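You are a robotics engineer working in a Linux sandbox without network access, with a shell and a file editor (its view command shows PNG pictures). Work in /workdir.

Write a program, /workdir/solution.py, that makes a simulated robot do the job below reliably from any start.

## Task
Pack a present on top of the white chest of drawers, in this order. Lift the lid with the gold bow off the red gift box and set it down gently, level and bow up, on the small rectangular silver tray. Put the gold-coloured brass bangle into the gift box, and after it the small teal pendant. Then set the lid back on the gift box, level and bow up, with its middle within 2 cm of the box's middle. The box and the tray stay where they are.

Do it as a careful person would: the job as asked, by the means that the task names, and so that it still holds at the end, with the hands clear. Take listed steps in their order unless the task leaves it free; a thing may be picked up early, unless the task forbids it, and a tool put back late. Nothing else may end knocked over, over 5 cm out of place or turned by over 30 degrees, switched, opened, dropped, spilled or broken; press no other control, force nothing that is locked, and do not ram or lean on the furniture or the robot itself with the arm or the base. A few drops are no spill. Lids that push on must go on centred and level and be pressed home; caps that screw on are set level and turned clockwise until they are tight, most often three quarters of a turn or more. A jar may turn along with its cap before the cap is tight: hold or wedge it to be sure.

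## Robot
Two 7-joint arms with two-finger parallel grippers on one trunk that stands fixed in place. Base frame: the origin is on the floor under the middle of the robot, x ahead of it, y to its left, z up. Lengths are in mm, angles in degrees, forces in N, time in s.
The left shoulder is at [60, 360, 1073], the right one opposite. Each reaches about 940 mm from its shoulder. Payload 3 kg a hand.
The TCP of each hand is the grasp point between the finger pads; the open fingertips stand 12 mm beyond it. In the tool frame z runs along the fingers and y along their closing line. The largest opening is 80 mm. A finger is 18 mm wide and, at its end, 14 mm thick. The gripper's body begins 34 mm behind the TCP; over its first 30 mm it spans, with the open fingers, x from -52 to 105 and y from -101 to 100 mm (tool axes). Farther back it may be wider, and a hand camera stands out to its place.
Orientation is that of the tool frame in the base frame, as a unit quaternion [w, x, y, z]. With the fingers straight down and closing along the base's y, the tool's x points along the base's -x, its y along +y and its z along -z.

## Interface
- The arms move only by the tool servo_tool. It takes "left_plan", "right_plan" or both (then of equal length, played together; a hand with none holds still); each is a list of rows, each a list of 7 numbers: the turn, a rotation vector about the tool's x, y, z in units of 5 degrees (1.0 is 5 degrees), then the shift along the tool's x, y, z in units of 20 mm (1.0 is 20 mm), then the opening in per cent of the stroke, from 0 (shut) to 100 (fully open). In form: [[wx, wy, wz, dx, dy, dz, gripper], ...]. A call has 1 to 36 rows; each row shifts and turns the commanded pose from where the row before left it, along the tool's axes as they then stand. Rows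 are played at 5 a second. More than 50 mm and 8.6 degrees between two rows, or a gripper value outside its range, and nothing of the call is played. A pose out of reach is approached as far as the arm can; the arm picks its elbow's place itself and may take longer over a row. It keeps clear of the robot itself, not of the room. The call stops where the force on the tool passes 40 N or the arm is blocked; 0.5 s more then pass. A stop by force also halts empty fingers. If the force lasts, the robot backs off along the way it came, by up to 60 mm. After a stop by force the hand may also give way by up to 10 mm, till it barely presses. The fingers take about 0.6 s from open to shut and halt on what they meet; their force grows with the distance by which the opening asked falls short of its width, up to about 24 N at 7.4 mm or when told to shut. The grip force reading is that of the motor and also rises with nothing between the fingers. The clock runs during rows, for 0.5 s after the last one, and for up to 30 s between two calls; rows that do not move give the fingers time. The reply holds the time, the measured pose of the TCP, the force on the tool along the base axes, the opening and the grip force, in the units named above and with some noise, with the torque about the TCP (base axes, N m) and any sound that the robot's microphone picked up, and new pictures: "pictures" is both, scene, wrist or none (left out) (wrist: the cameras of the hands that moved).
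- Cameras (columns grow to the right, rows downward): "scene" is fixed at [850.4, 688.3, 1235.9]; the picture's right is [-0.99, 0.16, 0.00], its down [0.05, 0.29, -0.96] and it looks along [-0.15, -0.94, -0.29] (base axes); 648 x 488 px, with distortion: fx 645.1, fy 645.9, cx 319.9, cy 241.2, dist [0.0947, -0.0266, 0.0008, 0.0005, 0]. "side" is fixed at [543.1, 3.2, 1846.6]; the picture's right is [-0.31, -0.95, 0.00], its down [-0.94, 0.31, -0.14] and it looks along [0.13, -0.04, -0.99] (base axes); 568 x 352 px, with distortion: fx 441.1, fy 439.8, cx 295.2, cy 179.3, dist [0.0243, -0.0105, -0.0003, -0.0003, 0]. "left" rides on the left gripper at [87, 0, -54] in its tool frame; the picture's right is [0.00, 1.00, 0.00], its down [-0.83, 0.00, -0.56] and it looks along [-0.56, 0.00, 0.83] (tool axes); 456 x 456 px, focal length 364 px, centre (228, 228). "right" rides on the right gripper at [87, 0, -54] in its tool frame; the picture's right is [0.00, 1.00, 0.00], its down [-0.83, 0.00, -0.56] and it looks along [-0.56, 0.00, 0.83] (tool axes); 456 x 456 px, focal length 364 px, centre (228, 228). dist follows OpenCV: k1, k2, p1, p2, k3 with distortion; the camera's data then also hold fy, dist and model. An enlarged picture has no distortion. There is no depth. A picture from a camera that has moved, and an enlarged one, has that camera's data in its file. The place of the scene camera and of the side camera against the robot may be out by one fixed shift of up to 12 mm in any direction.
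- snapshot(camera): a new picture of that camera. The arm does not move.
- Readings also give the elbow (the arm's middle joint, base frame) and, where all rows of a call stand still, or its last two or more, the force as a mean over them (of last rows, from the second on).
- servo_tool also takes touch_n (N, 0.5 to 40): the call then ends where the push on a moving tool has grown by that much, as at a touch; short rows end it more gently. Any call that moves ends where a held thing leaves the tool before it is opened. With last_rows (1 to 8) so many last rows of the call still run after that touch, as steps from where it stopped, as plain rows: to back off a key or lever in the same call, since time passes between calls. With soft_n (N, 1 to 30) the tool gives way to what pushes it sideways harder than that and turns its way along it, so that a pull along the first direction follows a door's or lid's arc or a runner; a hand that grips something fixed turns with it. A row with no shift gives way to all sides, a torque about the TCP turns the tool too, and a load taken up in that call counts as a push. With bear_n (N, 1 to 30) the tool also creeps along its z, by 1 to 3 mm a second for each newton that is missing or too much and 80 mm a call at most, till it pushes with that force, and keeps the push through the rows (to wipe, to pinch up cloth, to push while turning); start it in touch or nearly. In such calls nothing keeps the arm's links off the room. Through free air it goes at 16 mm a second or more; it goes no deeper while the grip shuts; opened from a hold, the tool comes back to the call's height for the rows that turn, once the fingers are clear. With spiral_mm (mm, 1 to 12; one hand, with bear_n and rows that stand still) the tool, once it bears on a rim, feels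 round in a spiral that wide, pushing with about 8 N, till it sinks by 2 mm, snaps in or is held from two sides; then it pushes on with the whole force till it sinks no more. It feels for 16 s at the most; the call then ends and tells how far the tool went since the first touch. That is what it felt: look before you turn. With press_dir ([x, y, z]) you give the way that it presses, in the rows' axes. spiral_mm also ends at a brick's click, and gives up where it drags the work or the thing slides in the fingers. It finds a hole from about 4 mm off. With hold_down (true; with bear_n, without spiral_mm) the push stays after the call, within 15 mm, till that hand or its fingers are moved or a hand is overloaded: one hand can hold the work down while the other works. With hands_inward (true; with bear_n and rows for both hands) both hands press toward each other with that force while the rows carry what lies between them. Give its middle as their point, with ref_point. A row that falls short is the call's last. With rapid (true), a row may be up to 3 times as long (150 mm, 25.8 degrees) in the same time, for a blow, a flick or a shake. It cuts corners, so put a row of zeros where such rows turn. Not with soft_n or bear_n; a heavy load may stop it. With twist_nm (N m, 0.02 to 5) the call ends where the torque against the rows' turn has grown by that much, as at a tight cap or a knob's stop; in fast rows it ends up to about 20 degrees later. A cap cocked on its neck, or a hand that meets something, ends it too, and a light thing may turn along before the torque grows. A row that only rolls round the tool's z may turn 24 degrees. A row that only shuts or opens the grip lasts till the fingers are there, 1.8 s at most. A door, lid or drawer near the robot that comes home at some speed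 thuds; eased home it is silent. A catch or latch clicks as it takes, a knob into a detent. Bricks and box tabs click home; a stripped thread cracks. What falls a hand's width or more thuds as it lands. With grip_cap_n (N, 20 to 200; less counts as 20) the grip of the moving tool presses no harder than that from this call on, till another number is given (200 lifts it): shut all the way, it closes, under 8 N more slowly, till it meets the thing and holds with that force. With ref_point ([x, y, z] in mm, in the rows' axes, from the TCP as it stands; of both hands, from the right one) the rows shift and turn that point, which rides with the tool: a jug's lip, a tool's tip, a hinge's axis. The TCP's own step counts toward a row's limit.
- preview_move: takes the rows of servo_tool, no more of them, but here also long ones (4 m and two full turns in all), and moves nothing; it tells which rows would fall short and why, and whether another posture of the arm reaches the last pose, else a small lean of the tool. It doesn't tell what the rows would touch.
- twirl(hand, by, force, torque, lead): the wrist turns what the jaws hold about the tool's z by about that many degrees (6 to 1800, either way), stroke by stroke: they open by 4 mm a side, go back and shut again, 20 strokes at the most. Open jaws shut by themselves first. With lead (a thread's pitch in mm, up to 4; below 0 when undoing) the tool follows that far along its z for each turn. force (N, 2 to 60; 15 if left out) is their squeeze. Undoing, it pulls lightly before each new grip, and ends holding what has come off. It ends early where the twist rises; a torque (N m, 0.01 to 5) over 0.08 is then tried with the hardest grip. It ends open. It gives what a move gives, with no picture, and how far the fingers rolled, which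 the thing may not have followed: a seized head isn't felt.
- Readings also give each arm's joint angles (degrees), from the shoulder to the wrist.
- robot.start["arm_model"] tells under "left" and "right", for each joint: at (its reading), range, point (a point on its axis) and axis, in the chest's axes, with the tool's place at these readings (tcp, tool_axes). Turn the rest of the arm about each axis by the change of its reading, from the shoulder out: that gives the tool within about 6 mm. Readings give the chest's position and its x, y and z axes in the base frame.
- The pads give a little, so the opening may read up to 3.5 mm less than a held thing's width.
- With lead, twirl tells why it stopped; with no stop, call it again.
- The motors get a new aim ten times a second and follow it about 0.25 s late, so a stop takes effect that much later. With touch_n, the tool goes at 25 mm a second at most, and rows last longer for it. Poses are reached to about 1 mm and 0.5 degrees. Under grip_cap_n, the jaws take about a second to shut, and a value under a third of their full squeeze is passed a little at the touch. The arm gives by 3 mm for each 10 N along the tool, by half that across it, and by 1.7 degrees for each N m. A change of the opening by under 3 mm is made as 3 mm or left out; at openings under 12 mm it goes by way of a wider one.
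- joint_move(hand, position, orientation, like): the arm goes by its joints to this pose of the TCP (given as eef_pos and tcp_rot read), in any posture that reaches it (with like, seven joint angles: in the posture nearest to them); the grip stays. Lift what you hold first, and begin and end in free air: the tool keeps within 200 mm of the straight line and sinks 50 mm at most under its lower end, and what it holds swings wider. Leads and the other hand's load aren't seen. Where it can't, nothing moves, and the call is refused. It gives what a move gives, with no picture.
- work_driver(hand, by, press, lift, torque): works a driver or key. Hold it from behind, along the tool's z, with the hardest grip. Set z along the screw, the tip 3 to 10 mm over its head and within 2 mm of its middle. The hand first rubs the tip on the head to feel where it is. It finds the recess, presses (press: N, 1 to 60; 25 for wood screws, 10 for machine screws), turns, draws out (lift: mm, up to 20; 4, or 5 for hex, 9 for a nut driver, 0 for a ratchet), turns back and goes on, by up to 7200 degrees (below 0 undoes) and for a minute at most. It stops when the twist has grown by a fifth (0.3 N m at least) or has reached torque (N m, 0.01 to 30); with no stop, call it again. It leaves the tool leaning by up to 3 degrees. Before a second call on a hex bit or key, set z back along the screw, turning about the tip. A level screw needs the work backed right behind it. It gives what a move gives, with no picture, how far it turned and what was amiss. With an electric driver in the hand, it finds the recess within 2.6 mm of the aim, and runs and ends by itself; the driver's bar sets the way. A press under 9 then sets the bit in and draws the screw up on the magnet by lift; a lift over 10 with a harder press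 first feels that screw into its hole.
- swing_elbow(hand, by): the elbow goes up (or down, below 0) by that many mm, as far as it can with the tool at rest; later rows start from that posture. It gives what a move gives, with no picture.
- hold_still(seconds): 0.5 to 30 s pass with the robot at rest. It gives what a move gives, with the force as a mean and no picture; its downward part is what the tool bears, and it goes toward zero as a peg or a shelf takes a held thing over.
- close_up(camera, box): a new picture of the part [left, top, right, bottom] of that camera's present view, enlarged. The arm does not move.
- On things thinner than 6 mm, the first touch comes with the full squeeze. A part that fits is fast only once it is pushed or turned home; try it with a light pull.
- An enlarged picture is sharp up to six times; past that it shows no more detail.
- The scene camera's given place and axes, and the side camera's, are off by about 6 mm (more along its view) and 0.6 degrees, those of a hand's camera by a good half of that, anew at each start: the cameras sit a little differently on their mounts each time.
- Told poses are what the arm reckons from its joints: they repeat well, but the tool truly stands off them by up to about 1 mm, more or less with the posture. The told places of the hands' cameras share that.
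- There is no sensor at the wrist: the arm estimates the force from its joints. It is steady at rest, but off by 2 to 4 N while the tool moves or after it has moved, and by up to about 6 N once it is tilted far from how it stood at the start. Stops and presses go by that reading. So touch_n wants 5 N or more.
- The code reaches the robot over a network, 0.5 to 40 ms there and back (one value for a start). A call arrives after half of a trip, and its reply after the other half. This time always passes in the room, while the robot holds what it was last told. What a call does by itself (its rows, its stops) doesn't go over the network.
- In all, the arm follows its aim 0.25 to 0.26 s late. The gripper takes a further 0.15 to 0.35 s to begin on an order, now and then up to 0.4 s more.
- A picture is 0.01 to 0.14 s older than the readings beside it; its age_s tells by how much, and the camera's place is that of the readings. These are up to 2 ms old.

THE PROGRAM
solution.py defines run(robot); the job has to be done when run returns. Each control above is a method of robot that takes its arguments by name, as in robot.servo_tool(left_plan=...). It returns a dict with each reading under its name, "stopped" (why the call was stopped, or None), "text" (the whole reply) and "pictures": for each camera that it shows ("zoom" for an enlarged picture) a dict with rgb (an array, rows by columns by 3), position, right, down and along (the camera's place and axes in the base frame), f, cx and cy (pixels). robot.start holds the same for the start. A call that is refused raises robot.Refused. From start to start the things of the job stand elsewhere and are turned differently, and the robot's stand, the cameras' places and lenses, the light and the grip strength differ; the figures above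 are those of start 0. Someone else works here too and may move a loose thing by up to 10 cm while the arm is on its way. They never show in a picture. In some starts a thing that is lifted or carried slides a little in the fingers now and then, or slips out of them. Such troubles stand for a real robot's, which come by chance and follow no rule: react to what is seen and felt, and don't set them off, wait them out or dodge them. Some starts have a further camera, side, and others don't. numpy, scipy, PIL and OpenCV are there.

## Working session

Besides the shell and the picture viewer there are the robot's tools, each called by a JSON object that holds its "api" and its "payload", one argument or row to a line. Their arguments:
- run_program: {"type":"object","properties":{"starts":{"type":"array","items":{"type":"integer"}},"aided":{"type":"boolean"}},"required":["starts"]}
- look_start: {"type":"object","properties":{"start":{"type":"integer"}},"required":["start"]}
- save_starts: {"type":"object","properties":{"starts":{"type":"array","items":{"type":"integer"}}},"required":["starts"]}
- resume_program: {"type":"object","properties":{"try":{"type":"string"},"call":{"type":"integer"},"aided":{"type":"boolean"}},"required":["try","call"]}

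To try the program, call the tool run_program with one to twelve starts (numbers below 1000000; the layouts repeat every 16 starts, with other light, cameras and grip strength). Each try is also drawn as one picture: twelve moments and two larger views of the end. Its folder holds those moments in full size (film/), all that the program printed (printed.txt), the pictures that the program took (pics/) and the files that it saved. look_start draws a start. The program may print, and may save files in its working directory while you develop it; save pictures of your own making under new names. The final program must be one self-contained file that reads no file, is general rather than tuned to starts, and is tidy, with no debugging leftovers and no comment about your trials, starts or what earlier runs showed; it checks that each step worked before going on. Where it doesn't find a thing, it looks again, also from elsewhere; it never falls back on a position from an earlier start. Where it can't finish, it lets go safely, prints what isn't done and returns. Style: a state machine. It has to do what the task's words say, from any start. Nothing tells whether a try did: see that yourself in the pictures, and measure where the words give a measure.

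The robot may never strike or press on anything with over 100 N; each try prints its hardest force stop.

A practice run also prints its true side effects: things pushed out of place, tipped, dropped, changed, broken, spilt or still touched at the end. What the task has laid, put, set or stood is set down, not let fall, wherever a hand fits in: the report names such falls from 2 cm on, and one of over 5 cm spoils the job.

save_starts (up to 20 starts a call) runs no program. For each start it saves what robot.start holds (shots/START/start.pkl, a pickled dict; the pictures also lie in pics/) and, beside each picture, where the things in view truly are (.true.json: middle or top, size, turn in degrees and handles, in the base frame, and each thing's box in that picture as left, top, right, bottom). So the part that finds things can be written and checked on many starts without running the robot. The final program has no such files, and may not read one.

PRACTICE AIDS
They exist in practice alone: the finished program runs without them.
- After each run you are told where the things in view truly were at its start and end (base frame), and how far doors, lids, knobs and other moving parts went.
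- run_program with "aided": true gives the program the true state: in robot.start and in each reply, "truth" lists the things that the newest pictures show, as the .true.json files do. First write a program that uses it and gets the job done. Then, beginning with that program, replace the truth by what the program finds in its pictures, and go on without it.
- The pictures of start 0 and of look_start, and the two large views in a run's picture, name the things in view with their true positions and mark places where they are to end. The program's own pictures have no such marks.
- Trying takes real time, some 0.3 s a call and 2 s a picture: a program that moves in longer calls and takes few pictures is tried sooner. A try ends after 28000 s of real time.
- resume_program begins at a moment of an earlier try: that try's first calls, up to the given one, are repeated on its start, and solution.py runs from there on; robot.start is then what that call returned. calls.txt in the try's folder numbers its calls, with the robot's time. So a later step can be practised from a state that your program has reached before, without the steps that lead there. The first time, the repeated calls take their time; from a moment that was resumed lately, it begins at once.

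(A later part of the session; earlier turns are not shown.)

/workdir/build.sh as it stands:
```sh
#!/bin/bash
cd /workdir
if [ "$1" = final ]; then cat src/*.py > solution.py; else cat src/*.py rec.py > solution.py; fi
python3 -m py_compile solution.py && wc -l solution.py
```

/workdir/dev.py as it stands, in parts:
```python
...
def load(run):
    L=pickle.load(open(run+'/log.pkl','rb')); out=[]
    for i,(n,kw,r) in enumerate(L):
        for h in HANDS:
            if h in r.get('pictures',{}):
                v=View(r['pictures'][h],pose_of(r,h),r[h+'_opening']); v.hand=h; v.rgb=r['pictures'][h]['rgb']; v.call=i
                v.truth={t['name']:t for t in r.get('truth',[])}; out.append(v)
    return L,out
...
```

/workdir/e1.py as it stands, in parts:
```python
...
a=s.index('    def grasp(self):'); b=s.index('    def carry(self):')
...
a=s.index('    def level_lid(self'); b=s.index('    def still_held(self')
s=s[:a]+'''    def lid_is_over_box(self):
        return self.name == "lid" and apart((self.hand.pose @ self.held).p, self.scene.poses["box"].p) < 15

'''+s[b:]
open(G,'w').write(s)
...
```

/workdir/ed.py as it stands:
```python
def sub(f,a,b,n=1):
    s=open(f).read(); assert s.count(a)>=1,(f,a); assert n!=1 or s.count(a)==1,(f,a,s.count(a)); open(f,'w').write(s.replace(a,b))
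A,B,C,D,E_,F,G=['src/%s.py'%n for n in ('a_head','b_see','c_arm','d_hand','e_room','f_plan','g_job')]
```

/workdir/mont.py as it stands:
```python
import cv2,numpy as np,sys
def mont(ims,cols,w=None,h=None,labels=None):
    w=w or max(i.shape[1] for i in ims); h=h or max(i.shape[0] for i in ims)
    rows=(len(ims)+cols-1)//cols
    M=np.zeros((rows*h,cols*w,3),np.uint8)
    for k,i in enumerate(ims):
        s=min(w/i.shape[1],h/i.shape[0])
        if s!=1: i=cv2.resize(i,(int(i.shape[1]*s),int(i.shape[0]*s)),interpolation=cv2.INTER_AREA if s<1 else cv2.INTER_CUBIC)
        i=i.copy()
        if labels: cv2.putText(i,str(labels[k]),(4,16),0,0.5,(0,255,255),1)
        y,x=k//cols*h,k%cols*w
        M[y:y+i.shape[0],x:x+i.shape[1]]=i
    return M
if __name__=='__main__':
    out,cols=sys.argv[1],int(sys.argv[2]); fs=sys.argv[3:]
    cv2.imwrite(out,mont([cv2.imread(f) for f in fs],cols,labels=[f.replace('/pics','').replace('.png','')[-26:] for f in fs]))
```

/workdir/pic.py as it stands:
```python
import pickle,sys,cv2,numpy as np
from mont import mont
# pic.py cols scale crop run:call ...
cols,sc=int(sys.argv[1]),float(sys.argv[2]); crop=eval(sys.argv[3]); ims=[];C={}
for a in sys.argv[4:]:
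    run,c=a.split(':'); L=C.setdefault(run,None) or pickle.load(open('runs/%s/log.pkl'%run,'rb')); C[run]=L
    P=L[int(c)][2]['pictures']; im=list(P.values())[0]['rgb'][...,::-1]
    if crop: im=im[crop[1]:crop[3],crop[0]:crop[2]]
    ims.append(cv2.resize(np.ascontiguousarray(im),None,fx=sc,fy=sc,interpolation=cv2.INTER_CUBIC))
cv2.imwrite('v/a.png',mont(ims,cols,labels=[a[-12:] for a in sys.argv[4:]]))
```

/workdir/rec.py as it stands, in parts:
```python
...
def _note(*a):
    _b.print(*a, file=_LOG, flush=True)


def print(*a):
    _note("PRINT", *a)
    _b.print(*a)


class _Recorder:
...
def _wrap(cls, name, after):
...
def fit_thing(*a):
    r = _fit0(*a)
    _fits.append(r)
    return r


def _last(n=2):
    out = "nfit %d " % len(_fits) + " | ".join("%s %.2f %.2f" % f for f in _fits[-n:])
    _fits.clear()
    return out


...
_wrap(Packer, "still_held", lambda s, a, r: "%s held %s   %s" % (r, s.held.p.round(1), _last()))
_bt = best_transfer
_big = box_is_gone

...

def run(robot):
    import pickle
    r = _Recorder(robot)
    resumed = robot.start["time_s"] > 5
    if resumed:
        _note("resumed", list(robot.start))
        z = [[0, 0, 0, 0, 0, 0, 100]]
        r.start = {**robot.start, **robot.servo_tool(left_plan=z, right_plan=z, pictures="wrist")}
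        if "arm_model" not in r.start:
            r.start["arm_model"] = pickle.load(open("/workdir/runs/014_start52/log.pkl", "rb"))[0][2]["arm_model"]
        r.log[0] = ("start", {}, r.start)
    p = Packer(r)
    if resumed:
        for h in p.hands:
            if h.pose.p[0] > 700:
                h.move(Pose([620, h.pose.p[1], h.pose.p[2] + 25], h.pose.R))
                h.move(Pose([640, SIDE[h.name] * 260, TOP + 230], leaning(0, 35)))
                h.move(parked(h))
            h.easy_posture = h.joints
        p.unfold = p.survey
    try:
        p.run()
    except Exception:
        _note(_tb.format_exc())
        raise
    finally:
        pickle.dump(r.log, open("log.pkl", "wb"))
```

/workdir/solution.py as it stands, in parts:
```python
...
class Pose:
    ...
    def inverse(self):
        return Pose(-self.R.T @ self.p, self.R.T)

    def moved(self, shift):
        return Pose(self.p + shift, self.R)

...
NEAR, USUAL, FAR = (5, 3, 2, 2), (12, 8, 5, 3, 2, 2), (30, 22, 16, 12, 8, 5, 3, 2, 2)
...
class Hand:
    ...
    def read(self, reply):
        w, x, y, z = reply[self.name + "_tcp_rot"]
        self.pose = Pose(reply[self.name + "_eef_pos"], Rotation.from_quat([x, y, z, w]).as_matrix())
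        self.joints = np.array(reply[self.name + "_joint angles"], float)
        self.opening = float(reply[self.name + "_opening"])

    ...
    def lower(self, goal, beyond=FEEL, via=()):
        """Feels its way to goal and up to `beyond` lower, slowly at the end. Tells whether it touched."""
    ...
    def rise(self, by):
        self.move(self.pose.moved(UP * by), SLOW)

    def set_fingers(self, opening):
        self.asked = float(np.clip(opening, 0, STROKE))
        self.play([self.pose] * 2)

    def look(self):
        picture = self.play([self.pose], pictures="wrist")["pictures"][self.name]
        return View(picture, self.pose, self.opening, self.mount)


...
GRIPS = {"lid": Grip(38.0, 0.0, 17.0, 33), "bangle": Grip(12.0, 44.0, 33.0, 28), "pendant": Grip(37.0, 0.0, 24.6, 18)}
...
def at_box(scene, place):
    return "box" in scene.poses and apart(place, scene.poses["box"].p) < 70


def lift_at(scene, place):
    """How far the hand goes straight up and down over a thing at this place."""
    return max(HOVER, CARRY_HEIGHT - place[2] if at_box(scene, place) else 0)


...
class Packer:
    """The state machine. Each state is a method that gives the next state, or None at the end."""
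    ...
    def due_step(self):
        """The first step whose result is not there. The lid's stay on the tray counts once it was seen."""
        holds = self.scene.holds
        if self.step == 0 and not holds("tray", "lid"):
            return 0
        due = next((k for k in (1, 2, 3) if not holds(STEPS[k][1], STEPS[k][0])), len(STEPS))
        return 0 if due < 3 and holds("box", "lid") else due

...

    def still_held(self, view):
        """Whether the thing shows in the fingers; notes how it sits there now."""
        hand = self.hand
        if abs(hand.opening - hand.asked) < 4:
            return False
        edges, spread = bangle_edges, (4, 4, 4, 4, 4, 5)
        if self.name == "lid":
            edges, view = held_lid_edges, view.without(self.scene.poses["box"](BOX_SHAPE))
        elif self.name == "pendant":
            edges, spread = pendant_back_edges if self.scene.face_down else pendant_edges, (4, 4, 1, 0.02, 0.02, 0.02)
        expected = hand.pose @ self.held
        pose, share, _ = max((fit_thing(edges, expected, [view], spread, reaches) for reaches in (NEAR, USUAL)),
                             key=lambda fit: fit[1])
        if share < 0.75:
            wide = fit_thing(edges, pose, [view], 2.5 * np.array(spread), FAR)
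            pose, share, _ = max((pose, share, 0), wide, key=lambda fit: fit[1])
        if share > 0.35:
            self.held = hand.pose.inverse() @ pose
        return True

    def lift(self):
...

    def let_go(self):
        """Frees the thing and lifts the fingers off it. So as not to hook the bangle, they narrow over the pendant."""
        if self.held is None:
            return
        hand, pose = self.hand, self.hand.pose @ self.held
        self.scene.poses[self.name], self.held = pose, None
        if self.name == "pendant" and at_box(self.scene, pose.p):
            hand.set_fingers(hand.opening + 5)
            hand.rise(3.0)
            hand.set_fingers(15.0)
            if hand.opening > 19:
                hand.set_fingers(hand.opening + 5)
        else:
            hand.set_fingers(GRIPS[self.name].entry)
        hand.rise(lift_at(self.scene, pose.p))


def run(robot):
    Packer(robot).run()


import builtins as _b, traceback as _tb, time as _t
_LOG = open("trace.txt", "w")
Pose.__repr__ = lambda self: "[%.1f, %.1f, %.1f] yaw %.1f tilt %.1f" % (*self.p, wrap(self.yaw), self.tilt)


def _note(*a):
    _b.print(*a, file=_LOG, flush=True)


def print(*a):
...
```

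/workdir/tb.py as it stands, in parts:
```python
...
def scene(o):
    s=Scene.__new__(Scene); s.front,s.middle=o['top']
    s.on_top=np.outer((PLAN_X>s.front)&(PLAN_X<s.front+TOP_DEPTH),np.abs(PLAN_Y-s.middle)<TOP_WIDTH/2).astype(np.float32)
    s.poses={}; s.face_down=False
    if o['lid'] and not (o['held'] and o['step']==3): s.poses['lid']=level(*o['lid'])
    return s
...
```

```bash
cd /workdir && grep -v '^      #' runs/037_start169/trace.txt | cut -c1-200 | sed -n 1,75p; grep PIC runs/037_start169/trace.txt | awk '{printf "%s ", $1}'
```

```text
STATE survey 0
    locate lid -> [749.4, 30.7, 868.9] yaw 0.0 tilt 1.4   nfit 2 [749.4, 30.7, 868.9] yaw 0.0 tilt 1.4 0.75 1.00 | [750.3, 28.2, 860.4] yaw -0.2 tilt 0.0 0.51 1.00
    locate tray -> [664.0, 160.0, 860.0] yaw 8.0 tilt 0.0   nfit 0 
    locate bangle -> [934.9, -102.4, 860.0] yaw -0.0 tilt 0.0   nfit 2 [933.5, -102.7, 862.9] yaw 6.5 tilt 0.7 0.75 1.00 | [934.9, -102.4, 860.3] yaw 8.1 tilt 0.0 0.72 1.00
    locate pendant -> [622.2, 40.5, 860.0] yaw -163.1 tilt 0.0   nfit 2 [622.5, 40.4, 861.1] yaw 0.5 tilt 0.0 0.79 1.00 | [622.2, 40.5, 860.0] yaw 1.9 tilt 0.0 0.73 1.00
STATE choose 0
    plan lid right score 30 lean 15 head 4
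STATE approach 0
    locate lid -> [750.4, 31.1, 866.0] yaw -0.0 tilt 0.0   nfit 2 [750.4, 31.1, 865.6] yaw -0.0 tilt 0.2 0.78 1.00 | [750.4, 31.1, 865.6] yaw -0.0 tilt 0.0 0.78 1.00
    locate lid -> [750.6, 30.7, 866.0] yaw -0.0 tilt 0.0   nfit 2 [750.6, 30.8, 865.2] yaw -0.0 tilt 0.4 0.81 0.84 | [750.6, 30.7, 865.4] yaw -0.0 tilt 0.0 0.82 0.85
STATE grasp 0
PRINT Setback: the fingers met something over the lid
STATE recover 0
STATE search 0
    locate lid -> [750.6, 31.3, 866.0] yaw -0.1 tilt 0.0   nfit 2 [750.7, 31.4, 865.9] yaw -0.1 tilt 0.2 0.79 1.00 | [750.6, 31.3, 865.9] yaw -0.1 tilt 0.0 0.79 1.00
STATE choose 0
    plan lid right score 34 lean 15 head 3
STATE approach 0
    locate lid -> [750.7, 31.1, 866.0] yaw -0.1 tilt 0.0   nfit 2 [750.7, 31.1, 865.9] yaw -0.1 tilt 0.2 0.77 1.00 | [750.7, 31.1, 865.9] yaw -0.1 tilt 0.0 0.77 1.00
    locate lid -> [751.0, 30.8, 866.0] yaw -0.1 tilt 0.0   nfit 2 [751.0, 30.9, 865.1] yaw -0.1 tilt 0.4 0.81 0.84 | [751.0, 30.8, 865.3] yaw -0.1 tilt 0.0 0.81 0.84
STATE grasp 0
STATE pick_up 0
    still_held True held [-13.    0.1  48.7]   nfit 2 [750.4, 31.2, 907.2] yaw -0.6 tilt 0.3 0.98 0.44 | [750.4, 31.2, 907.2] yaw -0.6 tilt 0.3 0.98 0.44
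STATE leave_box 0
    still_held True held [-13.   -0.   48.7]   nfit 2 [715.2, 28.4, 908.3] yaw -0.5 tilt 0.5 0.95 0.54 | [715.2, 28.4, 908.3] yaw -0.5 tilt 0.5 0.95 0.54
    box_is_gone False nfit 2 [750.8, 30.9, 860.1] yaw -0.0 tilt 0.0 1.00 0.48
STATE carry 0
    still_held True held [-12.7  -0.2  48.5]   nfit 2 [594.5, 97.0, 907.6] yaw 37.4 tilt 0.4 0.99 0.71 | [594.5, 97.0, 907.7] yaw 37.4 tilt 0.4 0.99 0.71
STATE set_down 0
    still_held True held [-12.6  -0.1  48.7]   nfit 2 [664.6, 160.0, 888.3] yaw 38.7 tilt 0.3 0.99 0.71 | [664.6, 160.0, 888.3] yaw 38.7 tilt 0.3 0.99 0.71
STATE check 0
    locate lid -> None   nfit 34 [621.8, 113.4, 894.0] yaw 66.5 tilt 3.7 0.00 0.64 | [622.7, 114.4, 860.0] yaw 64.7 tilt 0.0 0.00 0.88
STATE search 0
    locate lid -> None   nfit 34 [617.0, 176.3, 893.3] yaw 69.4 tilt 4.1 0.09 0.70 | [616.0, 177.7, 860.0] yaw 68.9 tilt 0.0 0.00 0.93
STATE survey 0
    locate box -> None   nfit 8 [523.9, -337.9, 860.0] yaw 9.3 tilt 0.0 0.11 0.65 | [523.7, -337.9, 860.0] yaw 9.3 tilt 0.0 0.11 0.65
    locate lid -> None   nfit 42 [754.0, -356.0, 866.0] yaw 67.0 tilt 0.0 0.00 1.00 | [754.0, -356.0, 860.0] yaw 67.0 tilt 0.0 0.00 1.00
    locate tray -> [664.0, 160.0, 860.0] yaw 8.0 tilt 0.0   nfit 0 
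    locate bangle -> [934.6, -101.9, 860.0] yaw -0.0 tilt 0.0   nfit 2 [934.0, -102.0, 861.4] yaw 6.2 tilt 0.7 0.70 1.00 | [934.6, -101.9, 860.2] yaw 12.9 tilt 0.0 0.69 1.00
    locate pendant -> [619.2, 40.1, 860.0] yaw -63.2 tilt 0.0   nfit 6 [621.8, 42.7, 888.3] yaw -0.8 tilt 0.0 0.25 1.00 | [619.3, 40.3, 860.0] yaw -1.1 tilt 0.0 0.46 1.00
STATE choose 0
STATE search 0
    locate lid -> None   nfit 32 [725.6, 71.5, 886.4] yaw 90.2 tilt 5.0 0.19 0.68 | [725.1, 75.3, 860.0] yaw 91.1 tilt 0.0 0.27 0.90
    locate lid -> None   nfit 32 [624.6, 138.2, 897.4] yaw 72.4 tilt 8.0 0.16 0.76 | [625.7, 138.4, 860.1] yaw 71.1 tilt 0.0 0.07 1.00
    locate lid -> None   nfit 32 [567.9, -33.5, 893.4] yaw 58.7 tilt 2.6 0.00 0.76 | [567.3, -33.4, 860.0] yaw 56.2 tilt 0.0 0.00 1.00
    locate lid -> [706.3, 23.3, 876.4] yaw 23.4 tilt 1.8   nfit 32 [706.8, -20.8, 894.7] yaw 67.2 tilt 4.3 0.00 0.74 | [707.8, -21.1, 860.0] yaw 68.8 tilt 0.0 0.00 1.00
STATE choose 0
    plan lid right score 37 lean 16 head 27
STATE approach 0
    locate lid -> None   nfit 34 [660.6, 25.0, 888.4] yaw 70.6 tilt 2.9 0.07 0.92 | [660.5, 24.7, 860.0] yaw 71.0 tilt 0.0 0.00 1.00
STATE search 0
    locate lid -> None   nfit 34 [663.9, 7.8, 894.7] yaw 68.0 tilt 3.6 0.07 0.76 | [665.3, 8.8, 860.0] yaw 68.9 tilt 0.0 0.00 1.00
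STATE survey 0
    locate box -> None   nfit 6 [526.5, -145.5, 860.0] yaw 7.4 tilt 0.0 0.13 0.66 | [526.4, -145.5, 860.0] yaw 7.5 tilt 0.0 0.13 0.66
    locate lid -> None   nfit 42 [748.0, -362.0, 888.0] yaw 67.0 tilt 0.0 0.00 1.00 | [748.0, -362.0, 860.0] yaw 67.0 tilt 0.0 0.00 1.00
    locate tray -> [664.0, 160.0, 860.0] yaw 8.0 tilt 0.0   nfit 0 
    locate bangle -> [934.4, -102.2, 860.0] yaw 0.0 tilt 0.0   nfit 2 [934.6, -102.2, 859.8] yaw 4.2 tilt 0.6 0.72 1.00 | [934.4, -102.2, 860.0] yaw 9.7 tilt 0.0 0.71 1.00
    locate pendant -> [619.5, 39.9, 860.0] yaw -73.5 tilt 0.0   nfit 6 [622.2, 42.4, 888.4] yaw -1.6 tilt 0.0 0.21 1.00 | [619.6, 40.1, 860.0] yaw -2.6 tilt 0.0 0.42 1.00
STATE choose 0
STATE search 0
    locate lid -> [705.4, 64.2, 867.0] yaw 26.1 tilt 2.0   nfit 32 [705.0, 13.8, 889.9] yaw 63.3 tilt 1.8 0.00 0.74 | [704.8, 13.2, 860.0] yaw 67.4 tilt 0.0 0.00 1.00
STATE choose 0
    plan lid right score 32 lean 31 head 30
STATE approach 0
    locate lid -> None   nfit 34 [665.3, 15.0, 895.6] yaw 65.2 tilt 1.5 0.00 0.65 | [664.2, 14.6, 860.0] yaw 65.2 tilt 0.0 0.00 0.85
STATE search 0
    locate lid -> None   nfit 34 [667.7, 47.0, 891.3] yaw 69.5 tilt 3.3 0.00 0.66 | [667.7, 47.0, 860.0] yaw 69.5 tilt 0.0 0.00 0.89
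STATE survey 0
    locate box -> None   nfit 6 [524.6, -145.8, 860.0] yaw 6.1 tilt 0.0 0.12 0.65 | [524.6, -145.9, 860.0] yaw 6.0 tilt 0.0 0.12 0.65
    locate lid -> None   nfit 42 [756.0, -360.0, 866.0] yaw 67.0 tilt 0.0 0.00 1.00 | [756.0, -360.0, 860.0] yaw 67.0 tilt 0.0 0.00 1.00
    locate tray -> [664.0, 160.0, 860.0] yaw 8.0 tilt 0.0   nfit 0 
    locate bangle -> [935.2, -102.1, 860.0] yaw 0.1 tilt 0.0   nfit 6 [934.3, -102.3, 861.7] yaw 8.1 tilt 0.5 0.70 1.00 | [935.2, -102.1, 860.2] yaw 10.1 tilt 0.0 0.70 1.00
    locate pendant -> [619.4, 39.6, 860.0] yaw -81.4 tilt 0.0   nfit 6 [622.1, 42.2, 888.5] yaw -1.5 tilt 0.0 0.23 1.00 | [619.6, 39.8, 860.0] yaw -2.4 tilt 0.0 0.44 1.00
STATE choose 0
STATE search 0
#7 #9 #11 #15 #17 #19 #23 #26 #33 #36 #39 #44 #46 #48 #51 #58 #62 #67 #69 #71 #75 #77 #79 #83 #86 #89 #92 #95 #98 #103 #105 #107 #111 #113 #115 #119 #123 #126 #131 #133 #135 #139 #141 #143 #147 #151 #154 #157 #160 #163 #166 #169 #175 #178 #181 #188 #192 #195 #199 #201 #206 #209 #211 #218 #222 #225 #228 #232 #235 #238 #244 #247 #249 #258 #262 #265 #270 #273 #275 #282 #285 #288 #293 #295 #297 #299 #306 
```

View /workdir/runs/037_start169/film.png

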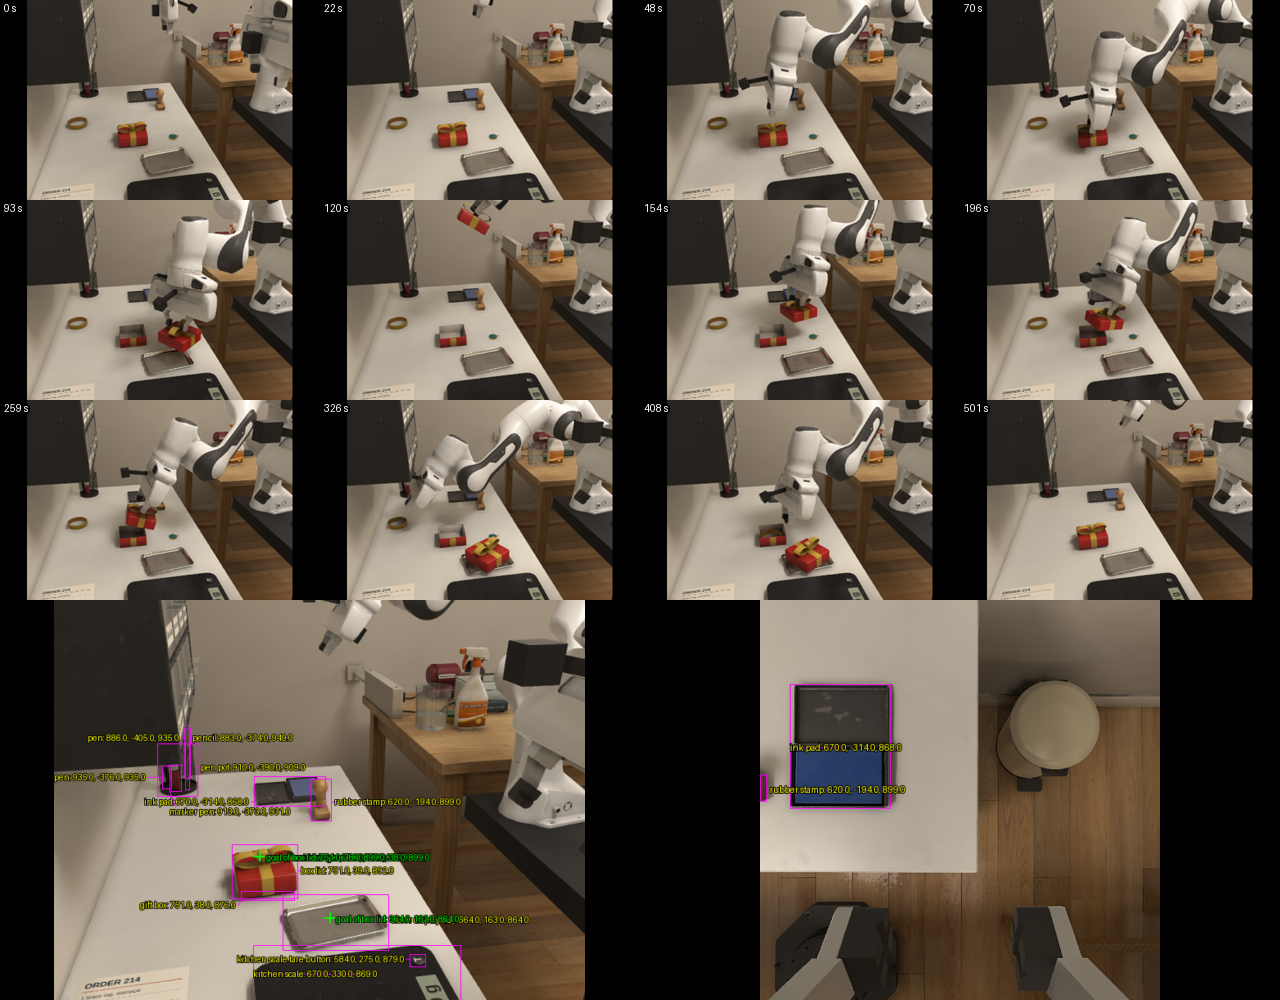

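```bash
cd /workdir && python3 pic.py 3 0.9 None 037_start169:26 037_start169:39 037_start169:44 037_start169:51 037_start169:58 037_start169:62; sed -n '/#26 /,/#33 /p;/#39 /,/#62 /p' runs/037_start169/trace.txt | grep '#\|STATE' | cut -c1-190
```

```text
      #26 r t=50 n=1 [749.7, 30.2, 958.2] op 38.2 F[0, -1, 0] q[29, 44, 3, 73, -12, 50, -146] PIC 
STATE grasp 0
      #27 r t=51 n=1 [749.7, 30.2, 958.3] op 38.2 F[0, -1, 0] q[29, 44, 3, 73, -12, 50, -146] 
      #28 r t=52 n=23 [749.8, 30.6, 950.2] op 38.2 F[1, -1, 1] q[28, 45, 3, 73, -12, 49, -146] STOP stopped in row 5 (right hand): the force on the tool changed by as much as was asked; the 
STATE recover 0
      #29 r t=53 n=1 [749.8, 30.7, 950.4] op 38.2 F[1, -1, 1] q[28, 45, 3, 73, -12, 49, -146] 
STATE search 0
      #30 r t=54 n=1 [749.6, 30.5, 969.0] op 38.2 F[2, 0, 0] q[28, 44, 3, 72, -12, 51, -147] 
      #31 r t=55 n=4 [715.6, 11.4, 970.9] op 38.2 F[0, -2, 2] q[18, 32, 12, 101, -15, 18, -170] 
      #32 r t=57 n=2 [715.5, 11.3, 971.3] op 79.8 F[1, 1, 2] q[18, 32, 12, 101, -15, 18, -170] 
      #33 r t=58 n=1 [715.5, 11.3, 971.2] op 79.8 F[1, 1, 1] q[18, 32, 12, 101, -15, 18, -170] PIC 
      #39 r t=64 n=1 [750.5, 30.7, 958.1] op 37.5 F[0, -1, 2] q[28, 45, 4, 72, -13, 50, -146] PIC 
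STATE grasp 0
      #40 r t=65 n=1 [749.2, 30.8, 958.5] op 37.5 F[1, -1, 2] q[28, 44, 4, 73, -13, 50, -146] 
      #41 r t=70 n=23 [750.7, 31.0, 915.5] op 37.5 F[2, 0, 2] q[29, 48, 2, 73, -12, 46, -146] 
      #42 r t=72 n=2 [750.7, 31.0, 915.7] op 16.6 F[2, 0, 1] q[29, 48, 3, 73, -12, 46, -146] 
STATE pick_up 0
      #43 r t=73 n=6 [750.5, 31.3, 958.0] op 16.3 F[2, 0, 1] q[28, 45, 3, 72, -12, 50, -147] 
      #44 r t=74 n=1 [750.4, 31.3, 957.6] op 16.3 F[2, 0, 2] q[28, 45, 3, 72, -12, 50, -147] PIC 
STATE leave_box 0
      #45 r t=75 n=2 [715.0, 28.3, 958.2] op 16.3 F[2, 0, 2] q[29, 38, 4, 84, -13, 46, -144] 
      #46 r t=76 n=1 [715.2, 28.4, 958.7] op 16.3 F[2, 0, 0] q[29, 38, 4, 84, -13, 46, -144] PIC 
STATE carry 0
      #47 r t=78 n=8 [594.3, 97.3, 957.8] op 16.3 F[1, 1, 1] q[25, 28, 18, 102, -13, 36, -173] 
      #48 r t=79 n=1 [594.4, 97.0, 957.8] op 16.3 F[2, 0, 2] q[25, 28, 18, 102, -13, 36, -173] PIC 
STATE set_down 0
      #49 r t=81 n=5 [663.1, 160.3, 958.2] op 16.3 F[1, 1, 2] q[30, 46, 15, 72, -14, 49, -175] 
      #50 r t=82 n=1 [664.7, 160.8, 939.3] op 16.3 F[1, 1, 2] q[30, 48, 15, 72, -14, 48, -176] 
      #51 r t=83 n=1 [664.6, 160.6, 938.6] op 16.3 F[1, 2, 2] q[30, 48, 15, 72, -14, 48, -176] PIC 
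      #52 r t=84 n=1 [664.4, 160.6, 939.3] op 16.3 F[2, 2, 2] q[31, 47, 15, 72, -14, 48, -174] 
      #53 r t=88 n=26 [663.8, 159.7, 918.9] op 16.3 F[3, -1, 3] q[30, 49, 15, 73, -15, 45, -175] STOP stopped in row 20 (right hand): the force on the tool changed by as much as was asked; t
      #54 r t=90 n=2 [663.8, 159.8, 919.1] op 38.4 F[1, -1, 4] q[30, 49, 15, 73, -15, 46, -175] 
      #55 r t=91 n=3 [664.0, 159.8, 939.0] op 38.4 F[1, 0, 2] q[30, 47, 15, 72, -14, 48, -175] 
STATE check 0
      #56 r t=92 n=1 [663.8, 159.8, 958.3] op 38.4 F[0, 0, 1] q[30, 46, 16, 72, -14, 50, -175] 
      #57 r t=92 n=2 [631.3, 128.9, 959.5] op 38.4 F[2, 1, 4] q[27, 37, 17, 88, -14, 43, -174] 
      #58 r t=93 n=1 [631.2, 129.1, 959.5] op 38.4 F[1, 0, 4] q[27, 37, 17, 88, -14, 43, -174] PIC 
STATE search 0
      #59 r t=94 n=1 [630.6, 129.2, 970.0] op 38.4 F[1, -2, 2] q[27, 36, 17, 88, -14, 44, -174] 
      #60 r t=96 n=3 [633.7, 133.9, 970.2] op 38.4 F[1, -1, 2] q[27, 33, 14, 100, -18, 20, -168] 
      #61 r t=97 n=2 [633.5, 134.3, 970.0] op 80.0 F[1, -1, 3] q[27, 33, 14, 100, -18, 20, -168] 
      #62 r t=98 n=1 [633.5, 134.3, 970.1] op 80.0 F[1, 0, 3] q[27, 33, 14, 100, -18, 20, -168] PIC 
```

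View /workdir/v/a.png

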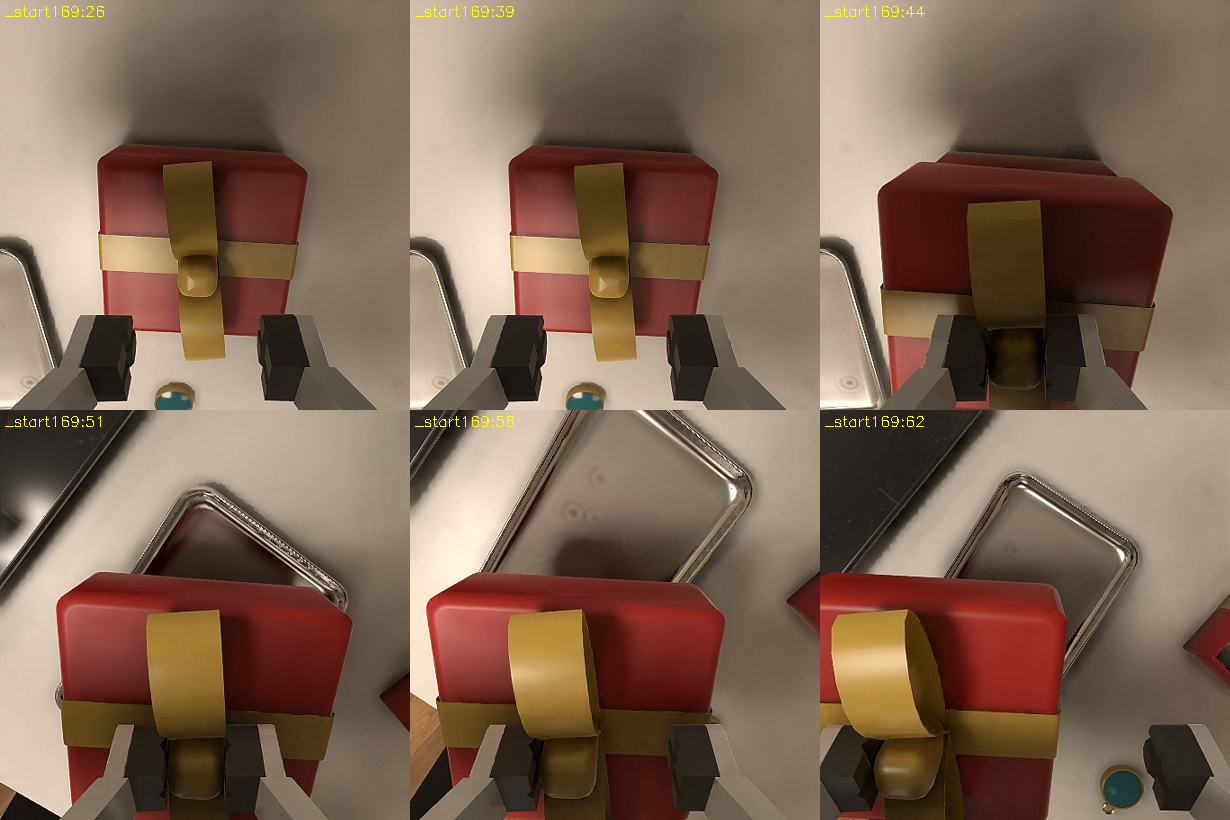

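```bash
cd /workdir && python3 - <<'E'
from ed import *
sub(G,'''    def still_held(self, view):
        """Whether the thing shows in the fingers; notes how it sits there now."""
        hand = self.hand
        if abs(hand.opening - hand.asked) < 4:
            return False
        edges, spread = bangle_edges, (4, 4, 4, 4, 4, 5)
''','''    def fit_in_hand(self, view, held):
        """The thing's pose that fits the view best near this pose in the tool's frame, and the share that agrees."""
        edges, spread = bangle_edges, (4, 4, 4, 4, 4, 5)
''')
sub(G,'''        expected = hand.pose @ self.held
        pose, share, _ = max((fit_thing(edges, expected, [view], spread, reaches) for reaches in (NEAR, USUAL)),
                             key=lambda fit: fit[1])
        if share < 0.75:
            wide = fit_thing(edges, pose, [view], 2.5 * np.array(spread), FAR)
            pose, share, _ = max((pose, share, 0), wide, key=lambda fit: fit[1])
        if share > 0.35:
            self.held = hand.pose.inverse() @ pose
        return True
''','''        pose, share, _ = max((fit_thing(edges, view.tool @ held, [view], spread, reaches) for reaches in (NEAR, USUAL)),
                             key=lambda fit: fit[1])
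        if share < 0.75:
            wide = fit_thing(edges, pose, [view], 2.5 * np.array(spread), FAR)
            pose, share, _ = max((pose, share, 0), wide, key=lambda fit: fit[1])
        return pose, share

    def feels_held(self):
        return abs(self.hand.opening - self.hand.asked) >= 4

    def still_held(self, view):
        """Whether the thing is in the fingers; notes how it sits there now."""
        if not self.feels_held():
            return False
        pose, share = self.fit_in_hand(view, self.held)
        if share > 0.35:
            self.held = self.hand.pose.inverse() @ pose
        return True

    def clings(self, held, width):
        """Whether the thing, which sat like this in fingers so far apart, has come up with one of them."""
        view, play = self.hand.look(), (self.hand.opening - width) / 2
        pose, share = max((self.fit_in_hand(view, held.moved([0, side * play, 0])) for side in (1, -1)),
                          key=lambda fit: fit[1])
        return share > 0.7 and (view.tool @ held).p[2] - pose.p[2] < 8
''')
s=open(G).read()
i=s.index('    def let_go(self):'); j=s.index('def run(robot)')
s=s[:i]+'''    def let_go(self):
        """Frees the thing. One that clings to a finger is gripped again, set down and freed anew."""
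        if self.held is None:
            return
        hand, seat, held, width = self.hand, self.hand.pose, self.held, self.hand.opening
        self.scene.poses[self.name], self.held = seat @ held, None
        for _ in range(4):
            self.lift_fingers_off()
            if not self.clings(held, width):
                return
            print("The", self.name, "clings to a finger")
            hand.set_fingers(GRIPS[self.name].squeeze)
            hand.lower(seat)
        self.lift_fingers_off()

    def lift_fingers_off(self):
        """Undoes the grip and rises. So as not to hook the bangle, the fingers narrow over the pendant."""
        hand, place = self.hand, self.scene.poses[self.name].p
        if self.name == "pendant" and at_box(self.scene, place):
            hand.set_fingers(hand.opening + 5)
            hand.rise(3.0)
            hand.set_fingers(15.0)
            if hand.opening > 19:
                hand.set_fingers(hand.opening + 5)
        else:
            hand.set_fingers(GRIPS[self.name].entry)
        hand.rise(lift_at(self.scene, place))


'''+s[j:]
open(G,'w').write(s)
sub('rec.py','''_bt = best_transfer
''','''_wrap(Packer, "clings", lambda s, a, r: "%s at %.1f   %s" % (r, (s.hand.pose @ a[0]).p[2], _last(6)))
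_bt = best_transfer
''')
sub('rec.py','''    r = _Recorder(robot)
    resumed = robot.start["time_s"] > 5
''','''    resumed = robot.start["time_s"] > 5
    if resumed and os.path.exists("/workdir/v/resume.txt"):
        robot, resumed = _Hybrid(robot, pickle.load(open(open("/workdir/v/resume.txt").read().strip() + "/log.pkl", "rb"))), False
    r = _Recorder(robot)
''')
sub('rec.py','''def run(robot):
    import pickle
''','''class _Hybrid:
    """Answers from an old log up to the resumed moment, then from the robot."""
    def __init__(self, robot, log):
        self._r, self._log, self.start, self.Refused, self._k = robot, log, log[0][2], robot.Refused, 0
        self._n = min(range(len(log)), key=lambda k: abs(log[k][2]["time_s"] - robot.start["time_s"]))
        _note("hybrid up to", self._n)

    def __getattr__(self, name):
        def call(**kw):
            if self._k < self._n:
                self._k += 1
                old = self._log[self._k]
                if old[0] != name or set(old[1]) != set(kw):
                    _note("MISMATCH", self._k)
                return old[2]
            return getattr(self._r, name)(**kw)
        return call


def run(robot):
    import pickle, os
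''')
E
cat > rec_stop.py <<'E'


_choose = Packer.choose
Packer.choose = lambda self: self.finish if self.due_step() > 0 else _choose(self)
E
./build.sh; cat rec_stop.py >> solution.py; echo /workdir/runs/037_start169 > v/resume.txt
```

```text
1857 solution.py
```

{"api": "resume_program", "payload": {
  "try": "037_start169",
  "call": 53
}}

```text
start 169: the program ran to its end; ended at 446 s after 220 calls; force stops 0; side effects: gift box lid is still touched; picture: runs/038_start169/film.png
truly, at the start (base frame, mm): box lid middle [749.0, 31.0, 892.0], turned 180.0 degrees; silver tray top [664.0, 163.0, 864.0], turned 8.0 degrees; brass bangle middle [931.0, -103.0, 868.0], turned -39.0 degrees; gift box middle [749.0, 31.0, 876.0], turned 180.0 degrees; teal resin pendant middle [616.0, 40.0, 863.0], turned 103.0 degrees; rubber stamp middle [620.0, -194.0, 899.0], turned -90.0 degrees; kitchen scale tare button middle [584.0, 275.0, 879.0], slid to -0.0 (shut 0.0, open 2.0); ink pad middle [670.0, -314.0, 868.0], turned -90.0 degrees; bottom right small parts cabinet drawer middle [915.0, -146.0, 1160.0], slid to 0.0 (shut 0.0, open 125.0); kitchen scale middle [670.0, 330.0, 869.0], turned -90.0 degrees; middle right small parts cabinet drawer middle [915.0, -146.0, 1257.0], slid to 0.0 (shut 0.0, open 125.0); silver display tray middle [664.0, 163.0, 864.0], turned 8.0 degrees; bottom third small parts cabinet drawer middle [915.0, -49.0, 1160.0], slid to 0.0 (shut 0.0, open 125.0); middle third small parts cabinet drawer middle [915.0, -49.0, 1257.0], slid to 0.0 (shut 0.0, open 125.0); pencil middle [883.0, -374.0, 949.0], turned -29.0 degrees; bottom second small parts cabinet drawer middle [915.0, 48.0, 1160.0], slid to 0.0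 (shut 0.0, open 125.0)
truly, at the end (base frame, mm): box lid middle [569.0, -421.0, 1128.0], turned -180.0 degrees; silver tray top [660.0, 163.0, 864.0], turned 7.0 degrees; brass bangle middle [931.0, -103.0, 868.0], turned -39.0 degrees; gift box middle [749.0, 31.0, 876.0], turned 180.0 degrees; teal resin pendant middle [616.0, 40.0, 863.0], turned 103.0 degrees; kitchen scale middle [670.0, 330.0, 869.0], turned -90.0 degrees; kitchen scale tare button middle [584.0, 275.0, 879.0], slid to -0.0 (shut 0.0, open 2.0); ink pad middle [670.0, -314.0, 868.0], turned -90.0 degrees; rubber stamp middle [620.0, -194.0, 899.0], turned -90.0 degrees; pencil middle [883.0, -374.0, 949.0], turned -29.0 degrees; pen middle [886.0, -405.0, 935.0], turned 29.0 degrees; silver display tray middle [660.0, 163.0, 864.0], turned 7.0 degrees; marker pen middle [913.0, -373.0, 931.0], turned 17.0 degrees; pen pot middle [910.0, -390.0, 909.0], turned -90.0 degrees; pen middle [935.0, -376.0, 935.0], turned -152.0 degrees
truly, parts that move: kitchen scale tare button slides from 0 (shut) to 2 (open) mm: -0 at the start, -0 to -0 on the way, -0 at the end; bottom right small parts cabinet drawer slides from 0 (shut) to 125 (open) mm: 0 at the start, 0 to 0 on the way, 0 at the end; middle right small parts cabinet drawer slides from 0 (shut) to 125 (open) mm: 0 at the start, 0 to 0 on the way, 0 at the end; bottom third small parts cabinet drawer slides from 0 (shut) to 125 (open) mm: 0 at the start, 0 to 0 on the way, 0 at the end; middle third small parts cabinet drawer slides from 0 (shut) to 125 (open) mm: 0 at the start, 0 to 0 on the way, 0 at the end; bottom second small parts cabinet drawer slides from 0 (shut) to 125 (open) mm: 0 at the start, 0 to 0 on the way, 0 at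 the end; bottom left small parts cabinet drawer slides from 0 (shut) to 125 (open) mm: 0 at the start, 0 to 0 on the way, 0 at the end; middle left small parts cabinet drawer slides from 0 (shut) to 125 (open) mm: 0 at the start, 0 to 0 on the way, 0 at the end
Setback: the fingers met something over the lid
The lid clings to a finger
The lid clings to a finger
The lid clings to a finger
The lid clings to a finger
No clear way to take the lid
Not done: the lid onto the tray; the bangle into the box; the pendant into the box; the lid onto the box
```

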